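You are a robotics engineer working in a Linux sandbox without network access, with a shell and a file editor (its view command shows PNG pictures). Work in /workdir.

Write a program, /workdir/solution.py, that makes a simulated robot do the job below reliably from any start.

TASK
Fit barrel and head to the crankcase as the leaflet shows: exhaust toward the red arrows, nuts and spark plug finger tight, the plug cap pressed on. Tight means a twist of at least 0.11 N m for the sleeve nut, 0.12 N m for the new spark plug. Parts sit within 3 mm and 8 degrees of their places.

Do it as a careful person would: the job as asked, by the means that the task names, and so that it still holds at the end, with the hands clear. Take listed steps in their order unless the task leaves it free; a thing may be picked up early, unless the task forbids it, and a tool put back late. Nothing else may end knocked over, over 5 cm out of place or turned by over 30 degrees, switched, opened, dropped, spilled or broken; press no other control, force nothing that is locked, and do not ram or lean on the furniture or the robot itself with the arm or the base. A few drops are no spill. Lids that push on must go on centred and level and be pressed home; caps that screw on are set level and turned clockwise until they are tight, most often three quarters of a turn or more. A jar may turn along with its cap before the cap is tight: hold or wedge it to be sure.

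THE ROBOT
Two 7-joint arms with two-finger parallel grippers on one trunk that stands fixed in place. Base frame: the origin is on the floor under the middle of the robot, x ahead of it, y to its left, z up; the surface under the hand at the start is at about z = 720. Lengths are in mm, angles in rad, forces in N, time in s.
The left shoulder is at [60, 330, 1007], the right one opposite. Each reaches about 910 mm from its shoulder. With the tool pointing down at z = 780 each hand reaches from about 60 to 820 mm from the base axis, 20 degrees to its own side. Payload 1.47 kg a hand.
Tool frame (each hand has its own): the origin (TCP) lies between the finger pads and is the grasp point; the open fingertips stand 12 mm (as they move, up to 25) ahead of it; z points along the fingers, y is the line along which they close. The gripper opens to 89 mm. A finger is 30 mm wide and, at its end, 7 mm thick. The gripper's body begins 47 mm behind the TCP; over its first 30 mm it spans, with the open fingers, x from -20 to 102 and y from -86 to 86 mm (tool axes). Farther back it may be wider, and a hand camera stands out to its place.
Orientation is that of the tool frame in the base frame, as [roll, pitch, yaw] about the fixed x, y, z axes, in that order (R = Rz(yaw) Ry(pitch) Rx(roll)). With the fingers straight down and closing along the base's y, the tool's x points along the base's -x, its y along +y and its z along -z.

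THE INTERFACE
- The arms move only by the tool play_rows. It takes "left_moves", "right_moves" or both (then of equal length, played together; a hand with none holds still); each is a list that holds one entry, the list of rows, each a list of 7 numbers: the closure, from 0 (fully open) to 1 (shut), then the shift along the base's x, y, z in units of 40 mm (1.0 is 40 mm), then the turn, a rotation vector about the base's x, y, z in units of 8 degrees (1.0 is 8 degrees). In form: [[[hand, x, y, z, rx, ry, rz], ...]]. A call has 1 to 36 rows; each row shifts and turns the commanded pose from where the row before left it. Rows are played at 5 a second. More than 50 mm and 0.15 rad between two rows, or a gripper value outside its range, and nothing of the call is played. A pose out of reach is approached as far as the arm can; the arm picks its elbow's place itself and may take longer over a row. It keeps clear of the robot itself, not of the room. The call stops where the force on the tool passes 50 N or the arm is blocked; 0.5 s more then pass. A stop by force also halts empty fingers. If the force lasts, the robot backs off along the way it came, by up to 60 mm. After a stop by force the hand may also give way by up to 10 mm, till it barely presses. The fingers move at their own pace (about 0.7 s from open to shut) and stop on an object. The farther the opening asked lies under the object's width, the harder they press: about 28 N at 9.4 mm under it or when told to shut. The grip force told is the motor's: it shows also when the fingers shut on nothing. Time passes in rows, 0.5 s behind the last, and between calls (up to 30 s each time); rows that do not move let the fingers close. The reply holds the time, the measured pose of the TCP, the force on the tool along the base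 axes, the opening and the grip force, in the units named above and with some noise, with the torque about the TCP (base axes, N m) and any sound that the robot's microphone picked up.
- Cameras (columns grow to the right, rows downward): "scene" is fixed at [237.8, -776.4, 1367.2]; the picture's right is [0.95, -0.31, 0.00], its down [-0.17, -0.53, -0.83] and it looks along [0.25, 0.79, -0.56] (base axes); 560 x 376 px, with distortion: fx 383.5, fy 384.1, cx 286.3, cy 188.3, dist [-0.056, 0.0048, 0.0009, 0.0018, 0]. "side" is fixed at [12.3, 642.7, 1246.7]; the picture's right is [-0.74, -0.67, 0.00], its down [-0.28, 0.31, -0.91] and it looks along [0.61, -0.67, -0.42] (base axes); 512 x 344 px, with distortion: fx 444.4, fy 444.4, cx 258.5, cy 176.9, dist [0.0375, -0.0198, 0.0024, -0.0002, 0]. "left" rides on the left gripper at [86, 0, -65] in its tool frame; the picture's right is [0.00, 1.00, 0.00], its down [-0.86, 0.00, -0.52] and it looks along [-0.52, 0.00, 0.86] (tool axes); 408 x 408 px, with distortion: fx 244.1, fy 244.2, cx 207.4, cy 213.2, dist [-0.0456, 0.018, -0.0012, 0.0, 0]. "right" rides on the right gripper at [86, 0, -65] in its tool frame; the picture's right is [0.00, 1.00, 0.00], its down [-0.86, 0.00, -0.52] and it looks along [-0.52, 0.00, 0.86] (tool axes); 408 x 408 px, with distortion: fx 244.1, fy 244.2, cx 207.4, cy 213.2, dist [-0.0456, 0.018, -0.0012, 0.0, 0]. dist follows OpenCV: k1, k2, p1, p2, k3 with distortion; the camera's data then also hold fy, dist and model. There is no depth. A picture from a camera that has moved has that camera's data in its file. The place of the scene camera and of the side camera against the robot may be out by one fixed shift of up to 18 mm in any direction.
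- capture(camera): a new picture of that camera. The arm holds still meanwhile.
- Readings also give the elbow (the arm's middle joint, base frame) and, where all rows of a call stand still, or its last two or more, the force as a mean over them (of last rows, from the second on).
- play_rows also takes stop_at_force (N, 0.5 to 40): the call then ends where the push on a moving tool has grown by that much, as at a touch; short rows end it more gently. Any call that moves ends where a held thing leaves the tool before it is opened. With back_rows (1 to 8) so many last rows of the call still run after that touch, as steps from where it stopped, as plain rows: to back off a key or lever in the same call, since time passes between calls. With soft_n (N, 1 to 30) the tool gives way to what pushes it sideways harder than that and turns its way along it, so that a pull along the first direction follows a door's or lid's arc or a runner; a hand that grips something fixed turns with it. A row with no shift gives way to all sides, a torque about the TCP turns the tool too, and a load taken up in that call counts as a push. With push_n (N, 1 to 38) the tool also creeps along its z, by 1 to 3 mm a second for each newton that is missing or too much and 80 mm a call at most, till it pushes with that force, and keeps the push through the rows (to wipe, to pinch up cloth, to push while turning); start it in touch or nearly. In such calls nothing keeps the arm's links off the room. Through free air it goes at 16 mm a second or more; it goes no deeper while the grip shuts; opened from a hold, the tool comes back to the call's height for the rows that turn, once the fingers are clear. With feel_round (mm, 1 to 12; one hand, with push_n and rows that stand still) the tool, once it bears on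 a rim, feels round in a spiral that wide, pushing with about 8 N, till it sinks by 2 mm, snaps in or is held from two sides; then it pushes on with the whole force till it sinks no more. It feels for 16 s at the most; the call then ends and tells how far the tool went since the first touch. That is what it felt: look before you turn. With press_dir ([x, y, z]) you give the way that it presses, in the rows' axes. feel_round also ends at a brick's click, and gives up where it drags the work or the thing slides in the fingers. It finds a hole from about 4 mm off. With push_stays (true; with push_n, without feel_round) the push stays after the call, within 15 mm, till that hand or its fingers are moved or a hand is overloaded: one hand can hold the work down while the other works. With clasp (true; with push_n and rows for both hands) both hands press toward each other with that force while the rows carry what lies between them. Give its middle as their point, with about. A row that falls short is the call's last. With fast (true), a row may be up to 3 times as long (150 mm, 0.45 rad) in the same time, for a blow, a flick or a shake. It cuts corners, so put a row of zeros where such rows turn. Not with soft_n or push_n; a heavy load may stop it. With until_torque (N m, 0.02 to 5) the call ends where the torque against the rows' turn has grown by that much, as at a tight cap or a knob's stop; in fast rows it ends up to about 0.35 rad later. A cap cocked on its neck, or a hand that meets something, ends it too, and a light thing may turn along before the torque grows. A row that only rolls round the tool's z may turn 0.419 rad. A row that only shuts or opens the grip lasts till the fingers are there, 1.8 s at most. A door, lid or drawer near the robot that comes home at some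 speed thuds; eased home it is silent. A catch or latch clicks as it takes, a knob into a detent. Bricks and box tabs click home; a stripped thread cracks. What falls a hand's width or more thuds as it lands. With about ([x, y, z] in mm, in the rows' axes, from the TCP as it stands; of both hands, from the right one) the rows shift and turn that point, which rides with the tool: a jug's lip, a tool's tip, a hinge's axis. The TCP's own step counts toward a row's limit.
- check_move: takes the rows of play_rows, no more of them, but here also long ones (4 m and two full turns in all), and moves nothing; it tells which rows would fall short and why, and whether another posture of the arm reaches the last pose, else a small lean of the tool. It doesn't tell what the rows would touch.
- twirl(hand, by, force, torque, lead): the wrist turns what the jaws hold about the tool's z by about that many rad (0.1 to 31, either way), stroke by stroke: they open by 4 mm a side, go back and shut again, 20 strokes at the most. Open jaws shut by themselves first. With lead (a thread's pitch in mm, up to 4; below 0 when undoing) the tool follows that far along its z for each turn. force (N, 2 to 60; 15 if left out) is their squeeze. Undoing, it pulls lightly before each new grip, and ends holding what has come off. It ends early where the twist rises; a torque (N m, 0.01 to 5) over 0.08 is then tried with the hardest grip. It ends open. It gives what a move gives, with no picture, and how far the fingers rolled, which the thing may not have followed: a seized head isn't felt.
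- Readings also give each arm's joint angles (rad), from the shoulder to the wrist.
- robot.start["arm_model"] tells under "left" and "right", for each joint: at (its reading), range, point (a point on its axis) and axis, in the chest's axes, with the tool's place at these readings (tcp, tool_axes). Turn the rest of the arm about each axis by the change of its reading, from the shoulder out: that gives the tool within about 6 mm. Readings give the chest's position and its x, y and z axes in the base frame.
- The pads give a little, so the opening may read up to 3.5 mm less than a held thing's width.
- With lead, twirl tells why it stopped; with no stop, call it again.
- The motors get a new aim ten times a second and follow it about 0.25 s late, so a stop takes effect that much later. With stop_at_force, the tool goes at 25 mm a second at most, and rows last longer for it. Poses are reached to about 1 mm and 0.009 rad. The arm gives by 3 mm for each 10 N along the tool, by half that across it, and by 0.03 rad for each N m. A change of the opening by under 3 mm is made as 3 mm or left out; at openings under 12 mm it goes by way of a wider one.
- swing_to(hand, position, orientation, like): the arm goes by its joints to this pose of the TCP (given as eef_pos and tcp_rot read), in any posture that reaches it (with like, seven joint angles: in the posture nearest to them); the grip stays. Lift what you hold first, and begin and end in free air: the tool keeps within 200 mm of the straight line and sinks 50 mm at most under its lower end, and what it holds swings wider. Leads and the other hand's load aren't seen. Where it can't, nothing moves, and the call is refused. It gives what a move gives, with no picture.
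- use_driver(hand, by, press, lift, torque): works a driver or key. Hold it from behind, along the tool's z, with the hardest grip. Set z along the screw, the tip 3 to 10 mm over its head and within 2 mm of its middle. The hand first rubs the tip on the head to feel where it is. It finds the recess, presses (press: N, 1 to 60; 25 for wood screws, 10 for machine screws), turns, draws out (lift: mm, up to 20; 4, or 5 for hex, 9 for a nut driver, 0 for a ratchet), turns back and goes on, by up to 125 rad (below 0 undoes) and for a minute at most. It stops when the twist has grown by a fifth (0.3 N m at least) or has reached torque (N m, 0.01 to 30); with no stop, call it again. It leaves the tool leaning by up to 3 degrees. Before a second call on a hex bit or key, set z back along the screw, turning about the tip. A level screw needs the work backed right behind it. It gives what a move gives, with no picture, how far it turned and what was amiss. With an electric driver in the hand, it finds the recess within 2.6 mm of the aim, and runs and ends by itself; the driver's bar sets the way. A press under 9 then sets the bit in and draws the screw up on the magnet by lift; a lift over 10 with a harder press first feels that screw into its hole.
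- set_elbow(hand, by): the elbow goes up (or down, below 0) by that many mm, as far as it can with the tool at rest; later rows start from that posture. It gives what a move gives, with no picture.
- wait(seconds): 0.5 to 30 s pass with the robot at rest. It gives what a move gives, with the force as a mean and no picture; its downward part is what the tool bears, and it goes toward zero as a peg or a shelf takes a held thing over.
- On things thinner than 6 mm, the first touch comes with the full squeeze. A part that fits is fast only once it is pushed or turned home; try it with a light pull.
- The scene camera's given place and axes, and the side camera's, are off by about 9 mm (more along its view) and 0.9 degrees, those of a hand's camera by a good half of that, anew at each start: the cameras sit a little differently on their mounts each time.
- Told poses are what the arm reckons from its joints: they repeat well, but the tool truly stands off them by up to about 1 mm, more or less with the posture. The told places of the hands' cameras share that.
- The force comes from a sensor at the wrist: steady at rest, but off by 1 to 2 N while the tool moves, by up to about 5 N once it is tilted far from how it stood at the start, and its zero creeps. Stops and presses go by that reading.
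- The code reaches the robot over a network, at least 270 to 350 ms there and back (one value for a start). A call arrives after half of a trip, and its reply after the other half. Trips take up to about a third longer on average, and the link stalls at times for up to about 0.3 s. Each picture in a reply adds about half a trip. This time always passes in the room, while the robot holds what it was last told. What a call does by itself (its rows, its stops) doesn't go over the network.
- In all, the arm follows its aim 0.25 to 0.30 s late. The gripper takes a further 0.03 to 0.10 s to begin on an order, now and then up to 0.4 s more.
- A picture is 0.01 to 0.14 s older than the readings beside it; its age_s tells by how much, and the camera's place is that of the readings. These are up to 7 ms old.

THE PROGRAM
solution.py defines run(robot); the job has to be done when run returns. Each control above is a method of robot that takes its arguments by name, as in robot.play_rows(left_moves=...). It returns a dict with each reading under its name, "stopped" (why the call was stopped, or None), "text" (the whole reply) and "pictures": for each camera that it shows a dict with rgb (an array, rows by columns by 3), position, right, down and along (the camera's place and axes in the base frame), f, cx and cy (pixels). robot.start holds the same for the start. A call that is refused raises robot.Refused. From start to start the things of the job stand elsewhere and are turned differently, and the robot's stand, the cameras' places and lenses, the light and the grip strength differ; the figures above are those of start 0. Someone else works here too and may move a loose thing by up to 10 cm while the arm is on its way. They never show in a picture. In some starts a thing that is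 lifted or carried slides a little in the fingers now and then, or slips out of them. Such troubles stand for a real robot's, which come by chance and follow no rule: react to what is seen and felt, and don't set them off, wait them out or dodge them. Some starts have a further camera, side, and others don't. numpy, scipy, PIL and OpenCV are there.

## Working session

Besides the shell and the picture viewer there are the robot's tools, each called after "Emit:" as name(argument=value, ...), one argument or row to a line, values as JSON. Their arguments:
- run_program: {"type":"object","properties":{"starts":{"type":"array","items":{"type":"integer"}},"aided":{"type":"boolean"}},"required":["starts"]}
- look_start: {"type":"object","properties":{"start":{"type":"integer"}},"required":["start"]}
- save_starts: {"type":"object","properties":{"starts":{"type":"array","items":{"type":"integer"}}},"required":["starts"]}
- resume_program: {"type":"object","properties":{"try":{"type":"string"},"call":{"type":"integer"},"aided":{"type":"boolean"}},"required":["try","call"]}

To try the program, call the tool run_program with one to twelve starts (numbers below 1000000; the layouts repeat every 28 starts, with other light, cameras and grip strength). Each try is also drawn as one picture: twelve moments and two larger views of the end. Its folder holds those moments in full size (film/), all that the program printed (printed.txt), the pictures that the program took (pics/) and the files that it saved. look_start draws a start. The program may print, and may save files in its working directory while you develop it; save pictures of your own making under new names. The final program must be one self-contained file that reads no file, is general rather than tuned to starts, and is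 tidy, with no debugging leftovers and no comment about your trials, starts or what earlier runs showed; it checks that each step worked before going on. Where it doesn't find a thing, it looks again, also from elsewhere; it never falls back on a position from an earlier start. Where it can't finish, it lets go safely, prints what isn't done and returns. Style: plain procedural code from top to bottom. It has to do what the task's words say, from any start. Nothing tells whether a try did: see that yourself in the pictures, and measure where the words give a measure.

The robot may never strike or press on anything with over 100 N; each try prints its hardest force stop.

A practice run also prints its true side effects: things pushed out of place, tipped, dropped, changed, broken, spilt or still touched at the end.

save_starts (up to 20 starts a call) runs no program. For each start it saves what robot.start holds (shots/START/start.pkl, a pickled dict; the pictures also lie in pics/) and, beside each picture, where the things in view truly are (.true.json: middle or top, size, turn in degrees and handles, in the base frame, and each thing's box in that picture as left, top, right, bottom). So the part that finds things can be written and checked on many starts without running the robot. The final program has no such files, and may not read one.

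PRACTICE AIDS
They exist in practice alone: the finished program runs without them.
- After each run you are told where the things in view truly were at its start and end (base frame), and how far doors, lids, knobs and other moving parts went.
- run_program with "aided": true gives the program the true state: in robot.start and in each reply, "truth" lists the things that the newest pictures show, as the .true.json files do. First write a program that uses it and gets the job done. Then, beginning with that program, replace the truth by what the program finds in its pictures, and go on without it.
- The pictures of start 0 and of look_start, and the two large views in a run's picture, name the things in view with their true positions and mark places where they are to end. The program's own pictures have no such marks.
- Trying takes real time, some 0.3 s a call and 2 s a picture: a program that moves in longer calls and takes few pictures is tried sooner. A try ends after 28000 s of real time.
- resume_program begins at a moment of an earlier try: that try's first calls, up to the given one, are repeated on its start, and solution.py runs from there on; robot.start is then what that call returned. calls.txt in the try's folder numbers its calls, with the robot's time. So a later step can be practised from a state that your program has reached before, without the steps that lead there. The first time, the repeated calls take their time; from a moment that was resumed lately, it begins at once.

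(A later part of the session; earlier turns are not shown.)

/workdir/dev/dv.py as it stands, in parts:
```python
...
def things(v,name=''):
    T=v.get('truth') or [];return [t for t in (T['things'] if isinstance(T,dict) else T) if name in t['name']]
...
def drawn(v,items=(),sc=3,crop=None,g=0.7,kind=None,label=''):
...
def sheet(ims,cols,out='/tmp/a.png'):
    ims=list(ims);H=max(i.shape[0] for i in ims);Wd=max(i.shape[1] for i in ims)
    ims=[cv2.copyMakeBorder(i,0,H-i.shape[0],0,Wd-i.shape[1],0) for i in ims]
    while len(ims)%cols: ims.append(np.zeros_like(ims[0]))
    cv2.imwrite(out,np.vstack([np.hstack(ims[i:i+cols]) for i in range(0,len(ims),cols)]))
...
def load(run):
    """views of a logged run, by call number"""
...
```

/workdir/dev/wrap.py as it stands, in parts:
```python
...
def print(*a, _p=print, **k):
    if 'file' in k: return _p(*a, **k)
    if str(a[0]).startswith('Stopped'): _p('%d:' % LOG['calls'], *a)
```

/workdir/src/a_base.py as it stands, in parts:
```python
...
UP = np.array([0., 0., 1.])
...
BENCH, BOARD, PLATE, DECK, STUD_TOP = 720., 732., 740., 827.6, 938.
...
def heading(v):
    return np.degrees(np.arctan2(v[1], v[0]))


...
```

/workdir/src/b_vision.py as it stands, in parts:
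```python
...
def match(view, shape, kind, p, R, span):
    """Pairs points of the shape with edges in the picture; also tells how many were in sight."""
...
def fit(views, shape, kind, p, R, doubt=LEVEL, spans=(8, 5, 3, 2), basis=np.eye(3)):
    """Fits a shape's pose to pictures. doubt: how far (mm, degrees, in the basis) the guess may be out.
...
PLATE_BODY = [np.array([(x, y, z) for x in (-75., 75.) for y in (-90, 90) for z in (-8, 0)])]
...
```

```bash
cd /workdir; ls dev; cat dev/wrap.py; cat dev/build.py; cat dev/t_plan.py; cat dev/smoke.py; cat dev/sub.py; cat dev/lg.sh; cat dev/dv.py; cat dev/x1.py 2>/dev/null; ls runs 2>/dev/null | tail -5; ls
```

```text
__pycache__
base.py
build.py
data.py
dv.py
ex.py
geo.py
kin.py
lay.py
lg.sh
lib.py
m1.py
m10.py
m2.py
m3.py
m4.py
m5.py
m6.py
m7.py
m8.py
m9.py
mock.py
mount0.pkl
off.py
off0_left.npy
off0_right.npy
show.py
smoke.py
sub.py
t1.py
t_ik.py
t_plan.py
t_rod.py
t_rough.py
tries.py
tw_press.py
wrap.py
x1.py
x_survey.py


# ======================================================== development logging
import pickle, sys, time, traceback, os
LOG = dict(views=[], calls=0, t0=time.process_time(), quiet=0)
def fmt(x):
    if isinstance(x, np.ndarray): return '[' + ' '.join('%.1f' % v for v in x).replace('-0.0', '0').replace('.0', '') + ']'
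    return '%.2f' % x if isinstance(x, (float, np.floating)) else x
def log(*a):
    with open('log.txt', 'a') as f:
        print(LOG['calls'], '%.0f' % W['now'].get('clock', 0), *map(fmt, a), file=f)
SKIP = ('call', '_call', 'play', 'move', 'must_move', 'shift', 'swing', 'go', '<listcomp>', '<lambda>', '<genexpr>', 'install', 'do_job', 'fetch', 'examine', 'measure_load_', 'fit', 'look')
def where(n=3):
    return '<'.join([f.name for f in reversed(traceback.extract_stack()[:-2]) if f.name not in SKIP][:n]).split('<run')[0]
def state():
    return {k: v for k, v in W.items() if k not in ('robot', 'now')}
def look(camera):
    r = W['robot'].capture(camera=camera); v = as_view(r['pictures'][camera], camera if camera in HANDS else None); LOG['calls'] += 1
    LOG['views'].append(dict({k: x for k, x in v.items() if k not in ('rgb', 'hidden')}, call=LOG['calls'], camera=camera, where=where(4), truth=r.get('truth'),
                             held=pickle.loads(pickle.dumps(W['held'])), engine=W.get('engine'), exhaust=W.get('exhaust'), loose=pickle.loads(pickle.dumps(W['loose'])), wanted=list(W['wanted'])))
    v['call'] = LOG['calls']; LOG['truth'] = r.get('truth')
    pickle.dump(dict(views=LOG['views'], mount=W['mount'], wood=W['wood']), open('views.pkl', 'wb'))
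    log('look', camera[0], where(), r.get('heard', ''))
    return v
_call = call
def call(name, **k):
    LOG['calls'] += 1
    try:
        s = _call(name, **k)
    except Trouble as e:
        LOG['calls'] -= 1; raise
    h = k.get('hand') or ('left' if 'left_moves' in k else 'right'); r = W['now']
    why = (s or '').replace('stopped in', '').replace('the force on the tool changed by as much as was asked', 'FORCE').replace('the torque grew by the amount asked', 'TORQUE').replace('(%s hand)' % h, '').split('; the comm')[0][:120]
    log('.', h[0], pose(h)[0], felt(h), r[h + '_wrist_torque'][2], 'w%.1f/%.0f' % (opening(h), r[h + '_grip_force']), where(2), why)
    if r.get('heard'): log('HEARD', r['heard'])
    return s
_fit = fit
def fit(views, shape, kind, p, R, *a, **k):
    out = _fit(views, shape, kind, p, R, *a, **k)
    if LOG['quiet']: LOG['fits'].append(out[2])
    elif 'mount_from' not in where():
        log('fit', kind, len(views), out[0], 'by', out[0] - p, np.degrees(rotvec(out[1] @ R.T)), float(out[2]), where(1))
    return out
_ml = measure_load
def measure_load(*a):
    LOG.update(quiet=1, fits=[]); p, R = load_pose()
    try: v = _ml(*a)
    finally: LOG['quiet'] = 0
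    q, Q = load_pose(); things = LOG['truth'] or []
    things = things['things'] if isinstance(things, dict) else things
    t = min([t for t in things if W['held']['kind'] in t['name']], key=lambda t: np.linalg.norm(t['centre'] - q), default=None)
    log('load', W['held']['kind'], q, 'tilt %.0f' % np.degrees(np.arccos(min(Q[2, 2], 1))), 'by', q - p, np.degrees(rotvec(Q @ R.T)), float(LOG['fits'][0]), float(max(LOG['fits'][1:])),
        *(['TRUE', t['centre'] - q, t['tilt']] if t else []))
    return v
_mff = mount_from_fingers
def mount_from_fingers(v):
    out = _mff(v); log('mount', out[0], float(out[2])); return out
def Trouble_init(self, *a):
    Exception.__init__(self, *a); log('TROUBLE', *a, where(4))
Trouble.__init__ = Trouble_init
def checkpoint(name):
    if W['wanted'] and W['wanted'][0] == STOP: raise Trouble('dev stop')
    os.makedirs('cp', exist_ok=True); pickle.dump(dict(state(), calls=LOG['calls']), open('cp/%03d.pkl' % LOG['calls'], 'wb')); log('DONE', name, 'cpu %.0f' % (time.process_time() - LOG['t0']))
_recover = recover
def recover(*a):
    os.makedirs('cp', exist_ok=True); pickle.dump(dict(state(), calls=LOG['calls']), open('cp/%03d.pkl' % LOG['calls'], 'wb'))
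    return _recover(*a)

RESUME = STOP = None
_run = run
def run(robot):
    if 'tweak' in globals(): tweak(robot)
    if not RESUME:
        try: return _run(robot)
        except Exception as e:
            log('CRASH', traceback.format_exc()); return print('Stopped by crash', repr(e)[:80])
    import base64, zlib
    begin(robot); W.update(pickle.loads(zlib.decompress(base64.b64decode(RESUME)))); LOG['calls'] = W.pop('calls')
    try: do_job()
    except Trouble as e: print('Stopped', e)
    finish()
def print(*a, _p=print, **k):
    if 'file' in k: return _p(*a, **k)
    if str(a[0]).startswith('Stopped'): _p('%d:' % LOG['calls'], *a)
import sys,glob,base64,zlib
s=''.join(open(f).read() for f in sorted(glob.glob('/workdir/src/[a-z]_*.py')))
for f in sys.argv[1:]:
    if ':' in f:
        r,n=f.split(':');d=open('/workdir/runs/%s/cp/%03d.pkl'%(r,int(n)),'rb').read();s+='\nRESUME=%r\n'%base64.b64encode(zlib.compress(d)).decode()
    else: s+='\n'+open('/workdir/dev/%s.py'%f).read()
compile(s,'solution.py','exec');open('/workdir/solution.py','w').write(s);print(len(s.split('\n')),'lines')
exec(open('/workdir/dev/dv.py').read())
import sys;sys.path.insert(0,'/workdir/dev');import lay
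exec(open('/workdir/dev/off.py').read())
for L in map(int,sys.argv[1:]):
    world(L);t=time.time();out=[]
    for n,name in enumerate(['base gasket','barrel','head gasket','head']+['washer']*4+['nut']*4+['plug','cap']):
        c=[p for p in W['loose'] if p['kind']==name]
        if not c: out.append(name+':?');build(name,n%4,at(*STUDS[n%4]) if name in('washer','nut') else at(0,0,0));continue
        part=c[0];place=at(*STUDS[n%4]) if name in('washer','nut') else at(0,0,0);s=name[:6]
        for flip in ((0,1) if 'radius' in KINDS[name] else (0,)):
            if flip: part['R']=part['R']@turn([1,0,0],180)
            g=plan_fitting(part,place);tag=''
            if g is None:
                try: g=plan_shifting(part,place);tag='S'
                except Trouble: pass
            s+=' FAIL%s'%np.round(part['p'][:2]-at(0,0,0)[:2]) if g is None else ' %s%s%d/%.0f'%(tag,g['hand'][0],round(np.degrees(np.arccos(np.clip(-g['R'][2,2],-1,1)))),g['cost'])
        W['loose']=[p for p in W['loose'] if p is not part]
        if name in('nut','plug'):
            try: r=plan_strokes(np.r_[place[:2],952.4 if name=='nut' else 957],*((14,10.5) if name=='nut' else (21,9)));s+=' [%s%d,%d]'%(r[0][0],r[1],r[3])
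            except Trouble: s+=' [FAIL]'
        build(name,n%4,place);out+=[s] if 'FAIL' in s or any(int(x.split('/')[1])>8 for x in s.split() if '/' in x) else []
    print(L,'%.0fs'%(time.time()-t),'; '.join(out))
"""runs the built solution.py on the kinematic mock (pictures are those of the start): catches early crashes"""
import os,sys,tempfile
G={};exec(open('/workdir/solution.py').read(),G);exec(open('/workdir/dev/mock.py').read())
os.chdir(tempfile.mkdtemp());G['run'](Mock(G,0))
if os.path.exists('log.txt'): os.system("grep -E 'TROUBLE|CRASH|Error' log.txt | cut -c1-120 | tail -5; wc -l log.txt")
A,B,C,D,H,Y=['/workdir/src/%s.py'%n for n in ('a_base','b_vision','c_plan','d_find','e_hand','y_main')]
def sub(f,a,b,n=1):
    s=open(f).read(); assert s.count(a)>=1,(f,a); assert n==0 or s.count(a)==n,(s.count(a),a); open(f,'w').write(s.replace(a,b))
def func(f,name,new):
    import re
    s=open(f).read(); i=s.index('\ndef %s('%name)+1; m=re.search(r'\n\n\n(?=\S)',s[i:]); j=i+m.start() if m else len(s.rstrip('\n'))
    open(f,'w').write(s[:i]+new.strip('\n')+s[j:])
#!/bin/bash
# lg.sh RUN FROM TO [grep -v pattern]; every Nth slide line only
awk -v a=$2 -v b=$3 '$1>=a && $1<=b' /workdir/runs/$1/log.txt | grep -v -E "${4:-^$}" | awk -v N=${N:-1000} '/ slide/{n++; last=$0; if(n%N==0){print; last=""}; next} {if(last!=""){print last; last=""} print}' | cut -d' ' -f1,3- | sed 's/ \. / /' | cut -c1-${W:-130}
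import pickle,time,glob,os
for f in sorted(glob.glob('/workdir/src/[a-y]_*.py')): exec(compile(open(f).read(),f,'exec'))
np.set_printoptions(precision=2,suppress=True,linewidth=170)
W.update(mount={},wood={},leaflet=None,built={},unseen=[],loose=[],held=None,shuffle=0.,busy=None,dice=np.random.default_rng(0));learn_arms(pickle.load(open('/workdir/shots/0/start.pkl','rb')))
def things(v,name=''):
    T=v.get('truth') or [];return [t for t in (T['things'] if isinstance(T,dict) else T) if name in t['name']]
def old_views(run,names,h,fix=(0,0,0)):
    P=pickle.load(open('/workdir/runs/%s/pics.pkl'%run,'rb'));out=[]
    off=np.load('/workdir/dev/off0_%s.npy'%h)
    for n in names:
        pic,W['now']=P[n];v=as_view(pic,h)
        if h not in W['mount']:
            v['place']=v['place']+v['axes']@(off[:3]+fix);v['axes']=v['axes']@Rotation.from_rotvec(off[3:]).as_matrix();hide_fingers(v)
        out.append(v)
    return out
def drawn(v,items=(),sc=3,crop=None,g=0.7,kind=None,label=''):
    im=(255*(v['rgb'][:,:,::-1]/255)**g).astype(np.uint8) if kind is None else cv2.cvtColor(np.clip(128+2*channel(v,kind),0,255).astype(np.uint8),cv2.COLOR_GRAY2BGR)
    im=cv2.resize(im,None,fx=sc,fy=sc,interpolation=cv2.INTER_CUBIC)
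    for shape,p,R in items:
        pts,nn=edge_points(v,shape,p,R);uv=project(v,pts@R.T+p);ok=in_sight(v,uv)
        for (a,b),o in zip((uv+.5)*sc-.5,ok):
            if abs(a)<1e4 and abs(b)<1e4: cv2.circle(im,(int(round(a)),int(round(b))),1,(0,0,255) if o else (255,0,0),-1)
    if crop:
        u,w=project(v,items[0][1]) if len(crop)==1 else crop[1:];r=int(crop[0]*sc)
        im=cv2.getRectSubPix(im,(2*r,2*r),(int(u*sc),int(w*sc)))
    cv2.putText(im,label,(4,16),0,0.5,(0,255,255),1)
    return im
def sheet(ims,cols,out='/tmp/a.png'):
    ims=list(ims);H=max(i.shape[0] for i in ims);Wd=max(i.shape[1] for i in ims)
    ims=[cv2.copyMakeBorder(i,0,H-i.shape[0],0,Wd-i.shape[1],0) for i in ims]
    while len(ims)%cols: ims.append(np.zeros_like(ims[0]))
    cv2.imwrite(out,np.vstack([np.hstack(ims[i:i+cols]) for i in range(0,len(ims),cols)]))
def ortho(v,c,yaw,hx,hy,sc=10,grid=5):
    xs,ys=np.meshgrid(np.arange(-hx,hx,1/sc),np.arange(hy,-hy,-1/sc));P=np.stack([xs,ys,0*xs],-1)@turn(UP,yaw).T+c;uv=project(v,P).astype(np.float32)
    im=cv2.remap((255*(v['rgb'][:,:,::-1]/255)**.7).astype(np.uint8),uv[...,0],uv[...,1],cv2.INTER_CUBIC)
    if grid:
        for x in np.arange(-hx//grid*grid,hx,grid):
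            for y in np.arange(-hy//grid*grid,hy,grid): cv2.circle(im,(int((x+hx)*sc),int((hy-y)*sc)),2 if x==0 or y==0 else 1,(255,255,0),-1)
    return im
def load(run):
    """views of a logged run, by call number"""
    d=glob.glob('/workdir/runs/%s*'%run if '_' not in run else '/workdir/runs/%s'%run)[0];D=pickle.load(open(d+'/views.pkl','rb'));W['mount'],W['wood']=D['mount'],D['wood'];out={}
    files=sorted([f for f in glob.glob(d+'/pics/*.png') if not os.path.basename(f).startswith('000')],key=lambda f:int(os.path.basename(f).split('_')[0]))
    for v,f in zip(D['views'],files[-len(D['views']):] if len(files)>len(D['views'])+1 else files):
        v['rgb']=cv2.imread(f)[:,:,::-1].astype(np.float32);v['hidden']=np.zeros(v['rgb'].shape[:2],np.uint8)
        if v['hand']:
            if v['hand'] in W['mount']: mount(v,*W['mount'][v['hand']])
            hide_fingers(v)
        out[v['call']]=v
        if v.get('engine'): W['engine']=v['engine']
    return out
def do_job():
    place=at(*STUDS[3]);KINDS['washer']['squeeze']=16.8
    fetch('washer',place);held=W['held'];hand=held['hand'];measure_load()
    s=seat_options(hand,held,place,held['had'])
    if not s:
        KINDS['washer']['low']=938;s=seat_options(hand,held,place,held['had'])
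    travel(hand,s[0]['q'],s[0]['p'],s[0]['R']);measure_load();R=upright(hand)
    centre=np.array([615.4,-53.5,942.1])
    def up():
        shift(hand,(945-load_pose()[0][2])*UP,step=4);v=look(hand);T=LOG['truth'];T=T['things'] if isinstance(T,dict) else T
        t=min([t for t in T if 'washer' in t['name']],key=lambda t:np.linalg.norm(t['centre']-load_pose()[0]));return t['centre']-load_pose()[0],t['tilt']
    for off in ((1.2,0),(0,-1.2),(-1,1),(2,0.5),(0,2.2)):
        settle(hand,held['p'],centre+[*off,0],R);left=slide(hand,6,0.8,6)
        log('RES poke',off,load_pose()[0],felt(hand),float(left),*up())
    for off,f in (((1.5,0),3),((0,-2),3),((-2,2),3),((3,1),3),((0,3.5),3),((-2,-1),6)):
        settle(hand,held['p'],centre+[*off,0],R);t=W['now']['clock']
        play(hand,[STILL]*2,push_n=f,feel_round=4,press_dir=[0,0,-1]);text=W['now']['text']
        log('RES feel',off,'%.0fs'%(W['now']['clock']-t),load_pose()[0],felt(hand),W['now']['stopped'],*up());log('TEXT',text.replace('\n',' | '))
    shift(hand,20*UP);spot=at(-100,-90,BOARD)
    p,Rt=pinch(spot+1.6*UP,0,0,1,16.8);Rt=R;p=spot+1.6*UP-Rt@held['p']
    travel(hand,inverse(hand,(p+25*UP)[None],Rt[None])[0][0],p+25*UP,Rt);slide(hand,30,30,3);p=pose(hand)[0];W['held']=None;jaws(hand,28);shift(hand,20*UP)
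    for force,tilt in ((2,0),(5,0),(10,0),(4,10)):
        v=look(hand);q,_,sc=fit([v],WASHER,'steel',spot+1.6*UP,np.eye(3),(6,6,0,0,0,0),(12,8,5,3,2));spot=q*[1,1,0]+BOARD*UP
        g,Rg=pinch(q,heading(R[:,0]),tilt,1,16.8);settle(hand,np.zeros(3),g+6*UP,Rg);slide(hand,4,2,3);slide(hand,12,0.8,force);z=pose(hand)[0]-g;f=felt(hand)
        jaws(hand,8);w=opening(hand);f2=felt(hand);shift(hand,15*UP,step=4);v=look(hand);T=LOG['truth'];T=T['things'] if isinstance(T,dict) else T
        t=min([t for t in T if 'washer' in t['name']],key=lambda t:np.linalg.norm(t['centre']-q))
        log('RES flat',force,tilt,float(sc),z,f,w,f2,opening(hand),np.array(t['centre']),t['tilt'])
        if opening(hand)>12: slide(hand,20,2,2)
        jaws(hand,28);shift(hand,20*UP)
def finish(): pass
026_start43
026_start49
026_start51
026_start53
027_start39
dev
pics
runs
shots
solution.py
src
start0
truth.txt
```

View /tmp/a.png

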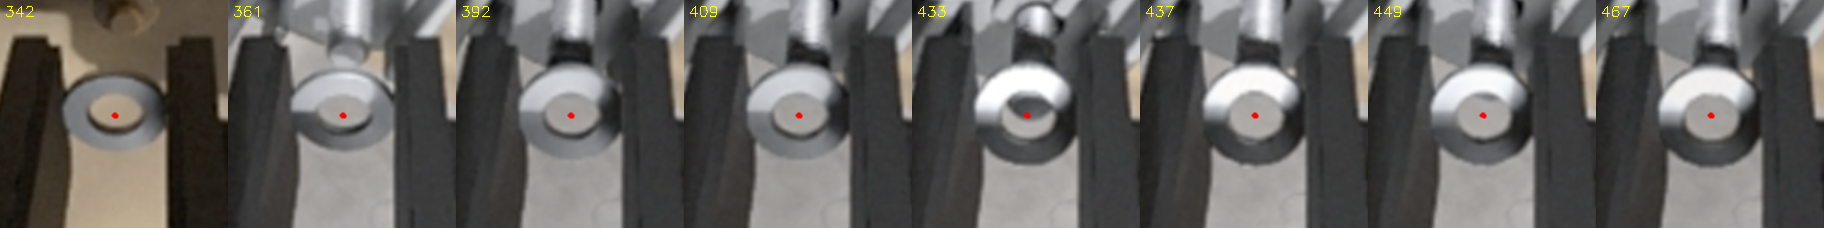

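```bash
cd /workdir; grep -E 'RES|TEXT' runs/027_start39/log.txt | cut -c1-900 | sed -n 1,9p; cat dev/mock.py | head -50; cat dev/off.py | head -40
```

```text
361 559 RES poke (1.2, 0) [615.2 -53.5 934.7] [-1.9 -0.6 2.4] -1.30 [1.2 1.5 -0.3] 11
380 584 RES poke (0, -1.2) [615.1 -53.8 934.8] [-2.4 0.8 1.8] -0.70 [1.6 1.4 0.4] 11
392 600 RES poke (-1, 1) [614.5 -52.9 936.2] [-0.3 -0.9 0.7] -0.10 [0.5 1.6 -0.2] 12
409 622 RES poke (2, 0.5) [617.3 -52.2 937.7] [-1.8 0.5 7.3] 1.40 [1.4 1.1 0.1] 21
426 645 RES poke (0, 2.2) [616.3 -52.5 937.1] [-1.8 -2.5 6.6] 0.90 [1.1 1 0] 22
433 658 RES feel (1.5, 0) 7s [615.2 -53.4 935.2] [-1.4 -0.4 3.3] stopped in row 2 (right hand): it sank and bears again, or is held from two sides; the commanded pose is now the measured one [1 1.5 0.3] 22
433 658 TEXT clock: 656.4 | left_eef_pos: [250.4, 560.5, 1097.4] | left_tcp_rot: [3.138, 0.0, 0.698] | left_contact_force: [0.1, -0.4, -0.9] | left_mean force: [0.24, -0.31, -0.82] | left_wrist_torque: [0.06, 0.02, -0.01] | left_gripper_width: 88.7 | left_grip_force: 0.2 | left_joint angles: [-0.504, -0.627, -0.257, 2.201, -0.147, 1.552, -0.012] | left_elbow: [-60.9, 279.0, 1274.2] | right_eef_pos: [615.6, -53.4, 956.3] | right_tcp_rot: [-3.138, 0.01, 0.524] | right_contact_force: [-0.5, -0.2, 2.0] | right_mean force: [-1.39, -0.37, 3.33] | right_wrist_torque: [0.07, -0.06, 0.02] | right_gripper_width: 16.7 | right_grip_force: 27.5 | right_joint angles: [0.606, 0.555, -0.204, 1.321, 0.113, 1.288, -0.126] | right_elbow: [229.2, -225.9, 1229.1] | right joints allow a turn about the tool's z of: [3.491, -3.142] | the right tool went since the first touch: [-2.1, -0.3, -2.8] | chest position
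437 669 RES feel (0, -2) 8s [615.1 -53.4 934.7] [-0.6 -0.2 3.5] stopped in row 2 (right hand): it sank and bears again, or is held from two sides; the commanded pose is now the measured one [1.3 0.8 0.1] 19
437 669 TEXT clock: 667.3 | left_eef_pos: [250.5, 560.5, 1097.4] | left_tcp_rot: [3.138, 0.0, 0.698] | left_contact_force: [0.3, -0.3, -0.9] | left_mean force: [0.24, -0.25, -0.88] | left_wrist_torque: [0.05, 0.05, 0.0] | left_gripper_width: 88.7 | left_grip_force: 0.0 | left_joint angles: [-0.504, -0.627, -0.257, 2.201, -0.147, 1.552, -0.012] | left_elbow: [-60.9, 279.0, 1274.2] | right_eef_pos: [615.2, -53.7, 955.8] | right_tcp_rot: [-3.136, -0.01, 0.525] | right_contact_force: [-0.1, -0.1, 1.6] | right_mean force: [-0.64, -0.19, 3.48] | right_wrist_torque: [0.11, -0.05, 0.02] | right_gripper_width: 16.7 | right_grip_force: 27.9 | right_joint angles: [0.602, 0.531, -0.197, 1.363, 0.112, 1.248, -0.129] | right_elbow: [224.9, -229.0, 1233.9] | right joints allow a turn about the tool's z of: [3.491, -3.142] | the right tool went since the first touch: [-1.2, 1.2, -5.4] | chest position: 
"""kinematic stand-in for the robot: moves as told, pictures are blank"""
import numpy as np,pickle
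class Mock:
    class Refused(Exception): pass
    def __init__(s,G,start):
        s.G=G;s.start=pickle.load(open('/workdir/shots/%d/start.pkl'%start,'rb'));s.r=dict(s.start);s.r['stopped']=None;s.r['text']='';s.n=0
    def put(s,h,q,p,R):
        s.r=dict(s.r);s.r[h+'_joint angles']=q.tolist();s.r[h+'_eef_pos']=p.tolist();s.r[h+'_tcp_rot']=s.G['Rotation'].from_matrix(R).as_euler('xyz').tolist();s.r['clock']+=2
    def swing_to(s,hand,position,orientation,like):
        G=s.G;p=np.array(position);R=G['Rotation'].from_euler('xyz',orientation).as_matrix();q,e=G['inverse'](hand,p[None],R[None],np.array(like),30)
        if e[0]>2: raise s.Refused('reach')
        s.put(hand,q[0],p,R);return s.r
    def play_rows(s,left_moves=None,right_moves=None,**k):
        G=s.G;h='left' if left_moves else 'right';rows=np.array((left_moves or right_moves)[0]);p,R=G['pose'](h);q=G['joints'](h)
        for r in rows:
            roll=np.linalg.norm(np.cross(r[4:],R[:,2]))<.02
            if np.linalg.norm(r[1:4])>1.25 or np.radians(8*np.linalg.norm(r[4:]))>(.419 if roll else .15): raise s.Refused('row too long')
            p=p+40*r[1:4];R=G['Rotation'].from_rotvec(np.radians(8*r[4:])).as_matrix()@R;q,e=G['inverse'](h,p[None],R[None],q,30);q=q[0]
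            if e[0]>2: print('mock: short by',e[0])
        s.put(h,q,p,R);s.r[h+'_gripper_width']=max(88.8*(1-rows[-1,0]),s.width(h));s.r[h+'_grip_force']=25*(s.width(h)>88.8*(1-rows[-1,0]));return s.r
    def width(s,h): return 0
    def wait(s,seconds): return s.r
    def capture(s,camera): return dict(s.r,pictures={camera:s.start['pictures'][camera]})
def build(name,k,place):
    if name=='barrel': W['built'].update(barrel=block(place,45,45,BARREL_TOP,corner=16),exhaust=block(at(-57,0,0),14,13,880,830))
    if name=='head': W['built'].update(head=block(place,45,45,930.6,corner=10),boss=block(place,13.7,13.7,940.2,corner=13.7))
    if name=='nut': W['built']['nut %d'%k]=block(place,8,8,952.5,corner=8)
    if name=='plug': W['built'].update(hexagon=block(place,12,12,957.2,corner=12),plug=block(place,6,6,995.5,corner=6))
NAMES={'cylinder barrel':'barrel','finned head':'head','sleeve nut':'nut','new spark plug':'plug','plug cap':'cap','washer':'washer','base gasket':'base gasket','head gasket':'head gasket'}
def true_part(name,c,yaw,tilt):
    k=NAMES[name];p=np.array(c,float);R=turn(UP,yaw+90)
    if k=='barrel': p=p+R@[12.3,0,0];p[2]+=41.7
    elif k=='head': p[2]-=19
    elif k=='washer': p[2]+=.6
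    elif 'gasket' in k: p[2]+=.5
    else:
        R=turn(UP,yaw+(0 if k=='plug' else 90))@turn([0,1,0],tilt)@turn(UP,30)
        if tilt==90 and k=='plug': p[2]+=.5
    return dict(kind=k,p=p,R=R)
def world(L):
    T=lay.layouts()[L];c=lay.centre(T);st=pickle.load(open('/workdir/shots/%d/start.pkl'%L,'rb'));learn_arms(st);W['now']=dict(st)
    W.update(engine=(np.array([*c,0.]),np.eye(3)),exhaust=np.eye(3),dice=np.random.default_rng(0),shuffle=0,busy='left',held=None,unseen=[],leaflet=None);W['fixtures']=fixtures()
    W['built']={'stud %d'%k:block(at(*s),3.5,3.5,938,800,3.5) for k,s in enumerate(STUDS)};W['built']['piston']=block(at(0,0,0),23,23,873.5,corner=23)
    W['home']={h:inverse(h,np.array([shoulder(h)*[1,1.7,1]+[190,0,90]]),tool(40*np.sign(shoulder(h)[1]))[None])[0][0] for h in HANDS}
    W['loose']=[true_part(t['name'],t['c'],t['yaw'],t['tilt']) for t in T if t['name'] in NAMES]
```

```bash
cd /workdir; cat > /tmp/e1.py <<'E'
exec(open('/workdir/dev/dv.py').read())
ims=[]
for s in (29,32,40,43,49,31):
    V=load('026_start%d'%s)
    v=[v for v in V.values() if 'feel_on' in v['where'] and v['held']['kind']=='base gasket'][0]
    T={t['name']:t for t in things(v)};
    if s==29: print(T.keys())
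    ims.append(drawn(v,[],sc=1.5,label=str(s)))
sheet(ims,3)
E
python /tmp/e1.py
```

```text
dict_keys(['base gasket', 'cylinder barrel', 'head gasket', 'finned head', 'washer', 'sleeve nut', 'new spark plug', 'plug cap', 'crankcase', 'engine board'])
```

View /tmp/a.png

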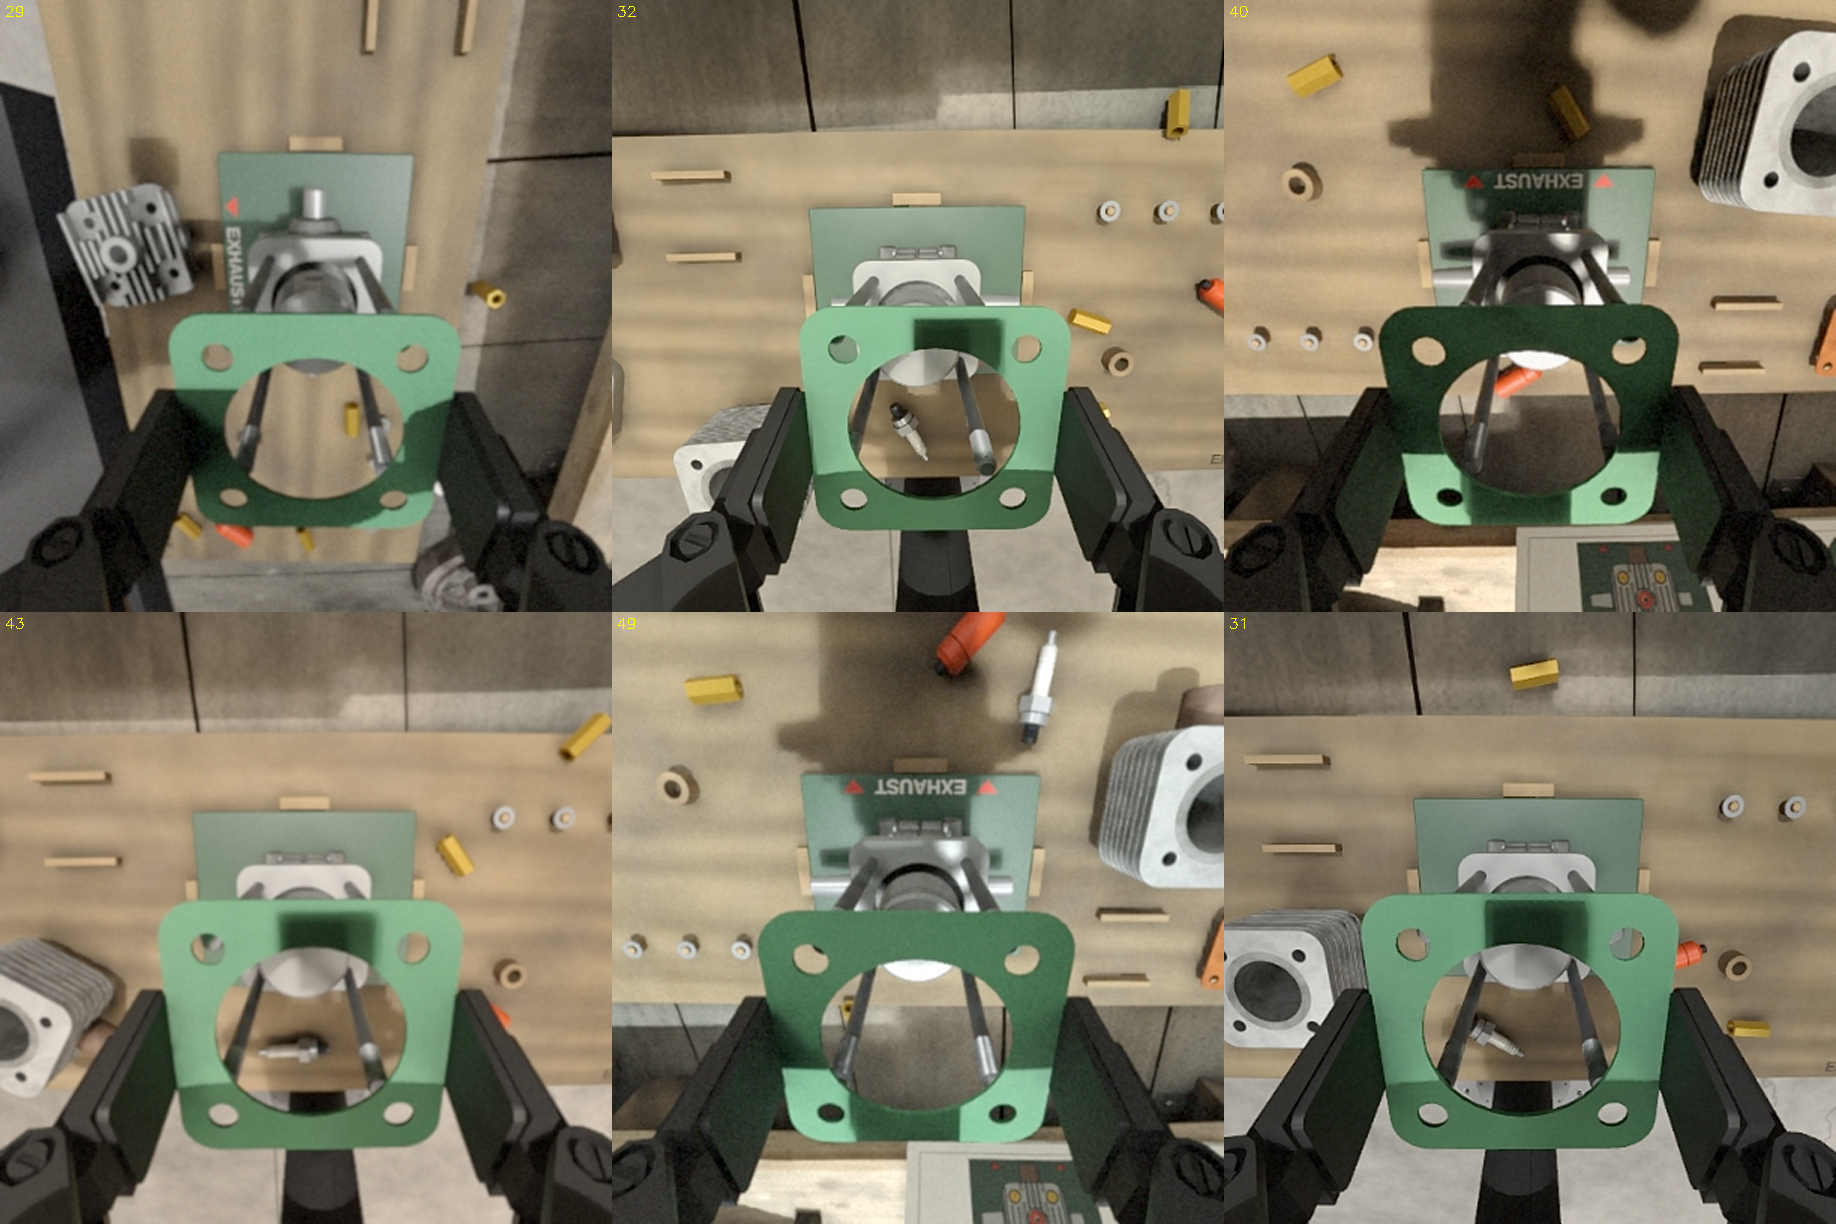

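```bash
cd /workdir; cat > /tmp/e2.py <<'E'
exec(open('/workdir/dev/dv.py').read())
for s in (29,30,31,32,38,39,40,42,43,49,51,53):
    V=load('026_start%d'%s)
    g=[v for v in V.values() if 'feel_on' in v['where'] and v['held']['kind']=='base gasket'][0]
    c=np.array(things(g,'crankcase')[0]['centre']);e,Re=g['engine']
    out=[];vs=[]
    for v in V.values():
        if v['call']>g['call'] or not v['hand']: continue
        p,R,sc=fit([v],PLATE_BODY,'green',e+PLATE*UP,Re,spans=(6,4,3,2))
        n=match(v,PLATE_BODY,'green',p,R,2)
        if sc>0.5 and n[3]>30: out.append('%s%s%d(%.1f %.1f|%.2f,%d)'%(v['where'][8:11],v['hand'][0],heading(v['tool'][1][:,0]),*(p-c)[:2],sc,n[3]));vs.append(v)
    p,R,sc=fit(vs,PLATE_BODY,'green',e+PLATE*UP,Re,spans=(6,4,3))
    print(s,g['hand'][0],(e-c)[:2],'%.1f'%heading(Re[:,0]),'all',(p-c)[:2],'%.1f'%heading(R[:,0]),' '.join(out))
E
python /tmp/e2.py
```

```text
29 l [-0.54  1.3 ] 0.1 all [-0.1   0.78] -0.1 iner-179(-1.1 6.9|1.00,33) inel-179(2.2 0.2|0.88,90) call89(-0.4 4.1|0.95,59) call104(0.6 2.4|0.68,90) finr15(-0.5 1.3|0.97,90) surl14(-1.5 -6.7|0.93,43) surl-15(-3.2 -0.1|0.80,82) surl-30(-3.3 -0.9|0.74,90) surl-75(-0.7 6.0|0.63,66) surl-90(0.2 1.3|0.77,90) loal90(0.5 -1.3|0.67,90)
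30 l [1.27 0.15] 0.0 all [ 1.07 -0.34] 0.0 iner179(2.0 2.3|0.78,90) inel-179(0.9 -2.0|0.74,90) call59(0.1 -0.5|0.56,90) finr0(1.3 0.1|0.81,90) surr30(1.9 -5.6|0.84,51) surr0(-1.1 -1.4|0.73,79) surr-15(-0.3 -0.3|0.71,90) surr15(1.8 4.6|0.97,40) surr60(2.6 0.1|0.64,81) loal-179(-0.1 -0.2|0.64,90)
31 l [ 0.01 -0.82] -0.0 all [-0.18 -0.85] -0.0 inel167(1.7 0.1|0.56,90) call-119(-0.2 -1.4|0.56,70) call-119(-0.4 -6.9|0.58,53) finr0(0.0 -0.8|0.96,90) surr14(-0.9 -0.9|0.91,47) surr0(-1.2 -0.7|1.00,38) surr0(-0.5 4.3|1.00,42) surr29(-0.3 -0.6|0.90,68) loal0(0.5 -1.4|0.54,90)
32 l [ 0.54 -3.1 ] -0.5 all [ 0.01 -0.38] -0.1 inel-179(3.7 0.2|0.69,90) call-120(0.5 0.7|0.65,79) call-120(0.2 -3.8|0.77,74) finr0(0.5 -3.1|0.94,90) surr15(-0.4 0.0|0.89,53) surr0(-0.7 -0.3|1.00,36) surr-15(-0.9 4.9|1.00,48) surr14(-0.3 -0.5|0.98,64) surr29(0.4 -1.4|0.83,77) surr-30(-1.8 -3.1|0.53,36) loal0(-0.1 0.7|0.61,90)
38 l [-0.7   1.16] -0.2 all [-0.64  0.15] 0.1 iner179(3.1 1.1|0.59,90) inel-179(2.2 -1.9|0.54,90) call44(-0.6 0.2|0.71,89) call-134(0.0 -1.3|0.76,63) finr0(-0.7 1.2|0.83,90) surr29(-3.2 0.3|0.67,90) surr0(-3.0 1.2|0.74,78) surr15(-2.8 4.4|0.78,40) surr44(-0.8 -0.1|0.77,71) loal179(-0.7 -0.2|0.63,90)
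39 l [-0.64 -0.19] 0.0 all [-0.43  0.02] -0.0 inel179(4.1 -2.3|0.61,90) call-134(0.9 0.1|0.78,60) call-135(0.7 -5.1|0.73,45) finr0(-0.6 -0.2|0.96,90) surr14(-1.3 -0.4|0.95,40) surr0(-1.6 -0.2|0.72,88) surr-45(0.0 6.1|0.91,56) surr0(-0.6 1.1|0.95,60) loal0(-0.6 0.1|0.61,90)
40 l [-1.12 -2.4 ] 0.1 all [-0.25  0.23] -0.5 iner179(2.1 3.9|0.74,90) inel-179(2.0 2.8|0.77,90) finr0(-1.1 -2.4|0.96,90) surr29(0.6 -7.3|0.77,60) surr0(-1.2 -3.3|0.68,77) surr-14(-2.4 -0.4|0.74,90) surr15(-1.1 2.9|1.00,42) surr59(1.2 0.1|0.69,81) loal-179(0.3 1.8|0.60,90)
42 l [-1.   -1.77] -0.0 all [-0.25 -0.49] -0.0 iner179(4.3 4.3|0.77,90) inel179(2.9 -0.9|0.72,90) call59(0.1 0.9|0.69,90) finr0(-1.0 -1.8|0.94,90) surr14(-1.7 -1.4|0.79,90) surr15(-3.4 -0.7|0.67,84) surr75(0.8 0.1|0.78,90) loal90(-0.3 -0.5|0.63,90)
43 l [ 0.96 -4.05] -0.4 all [-0.67 -1.95] -0.1 inel-179(2.0 3.4|0.56,90) call-120(-0.8 -0.3|0.66,76) call-120(-0.6 -4.7|0.77,64) finr0(1.0 -4.0|0.98,90) surr14(-1.2 -2.2|0.91,46) surr0(-0.7 -2.3|1.00,36) surr-14(-1.1 4.7|1.00,46) surr15(-1.0 -1.7|0.93,70) loal0(0.5 -2.0|0.62,90)
49 l [-0.85  0.45] 0.1 all [-0.58  0.64] -0.0 iner-179(1.7 1.4|0.68,90) inel-179(0.4 1.5|0.66,90) finr0(-0.8 0.5|0.84,90) surr30(-0.4 -5.9|0.83,52) surr14(-2.7 -0.2|0.71,90) surr0(-2.7 0.4|0.77,79) surr15(-1.0 4.9|1.00,40) surr60(-0.1 0.6|0.75,81) loal-179(-0.3 1.3|0.62,90)
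51 r [0.26 0.04] 0.1 all [ 0.16 -0.02] -0.0 iner179(1.1 0.8|0.78,90) inel179(3.1 -3.5|0.62,90) call45(-0.1 0.5|0.71,90) call-135(0.6 -0.4|0.76,63) finr0(0.3 0.0|0.94,90) surr29(0.7 -5.2|0.84,56) surr0(-2.0 -0.4|0.75,80) surr-14(-2.9 0.1|0.72,90) surr0(-0.5 6.2|0.98,41) surr60(1.0 -0.2|0.73,79) loar-179(-0.5 0.3|0.68,90)
53 l [ 0.44 -0.15] 0.1 all [0.36 0.38] -0.1 iner-179(1.5 3.7|0.70,90) inel179(2.3 1.6|0.79,90) finr0(0.4 -0.1|0.93,90) surr30(0.0 -6.2|0.83,54) surr0(-2.9 0.0|0.67,78) surr-15(-2.9 1.5|0.73,90) surr14(-1.5 4.1|0.98,43) surr59(0.2 0.3|0.72,81) loal90(1.3 -1.0|0.58,90)
```

```bash
cd /workdir; grep -E ' press|HEARD' runs/026_start49/log.txt | tail -24 | cut -d' ' -f1,4-16; ls -t /tmp/*.py | head; grep -l -- '-61' /tmp/*.py dev/*.py
```

```text
817 thud
1155 r [482.7 40.1 1008.2] [0.2 0.7 -1.2] -0.08 w19.6/28 press 
1156 r [482.7 40.2 1007.1] [0.3 0.7 -1.1] -0.06 w19.6/28 press 
1157 r [482.8 40.1 1006] [0.1 0.8 -1.2] -0.06 w19.6/28 press 
1158 r [482.8 40.1 1006.1] [0.1 0.8 -1.2] -0.06 w19.6/28 press 
1159 r [482.8 40.1 1005.5] [0.2 0.6 0.1] -0.08 w19.6/29 press 
1160 r [482.8 40.2 1005.5] [0.2 0.4 1.6] -0.07 w19.6/28 press 
1161 r [482.8 40 1005.3] [0.1 1.2 3.1] -0.07 w19.6/27 press 
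1162 r [482.9 40.3 1005.3] [-0.1 0.3 4.7] -0.09 w19.6/27 press 
1163 r [483 40.3 1005.2] [-0.5 0.9 6.2] -0.08 w19.6/28 press 
1164 r [483 40.3 1005.2] [-0.5 1 6.2] -0.09 w19.6/28 press 
1165 r [483 40.3 1005.2] [-1 0.9 7.7] -0.08 w19.6/28 press 
1166 r [483.1 40.4 1005.1] [-1.3 0.8 9.3] -0.08 w19.6/28 press 
1167 r [483.1 40.5 1005] [-1.6 0.5 10.7] -0.11 w19.6/28 press 
1168 r [483.1 40.5 1005] [-1.6 0.6 10.9] -0.10 w19.6/28 press 
1169 r [482.5 40.6 1004.2] [-2.4 0.2 11.4] -0.15 w19.6/28 press 
1169 snap
1170 r [482.5 40.6 1004.2] [-1.9 0.4 14.3] -0.21 w19.6/29 press 
1171 r [482.6 40.6 1004.2] [-1 0.8 9.7] -0.18 w19.6/28 press 
1172 r [482.6 40.5 1004.3] [-0.5 0.7 6.1] -0.09 w19.6/28 press 
1173 r [482.6 40.5 1004.3] [-0.1 1 2.9] -0.03 w19.6/28 press 
1174 r [482.6 40.5 1004.3] [0 1 2.9] -0.02 w19.6/28 press 
1175 r [482.6 40.4 1004.3] [0.5 1.4 1.5] -0.03 w19.6/28 press 
/tmp/e2.py
/tmp/e1.py
/tmp/t.py
/tmp/e.py
/tmp/m.py
/tmp/v.py
/tmp/s0.py
/tmp/s.py
/tmp/det.py
/tmp/d.py
dev/x_survey.py
```

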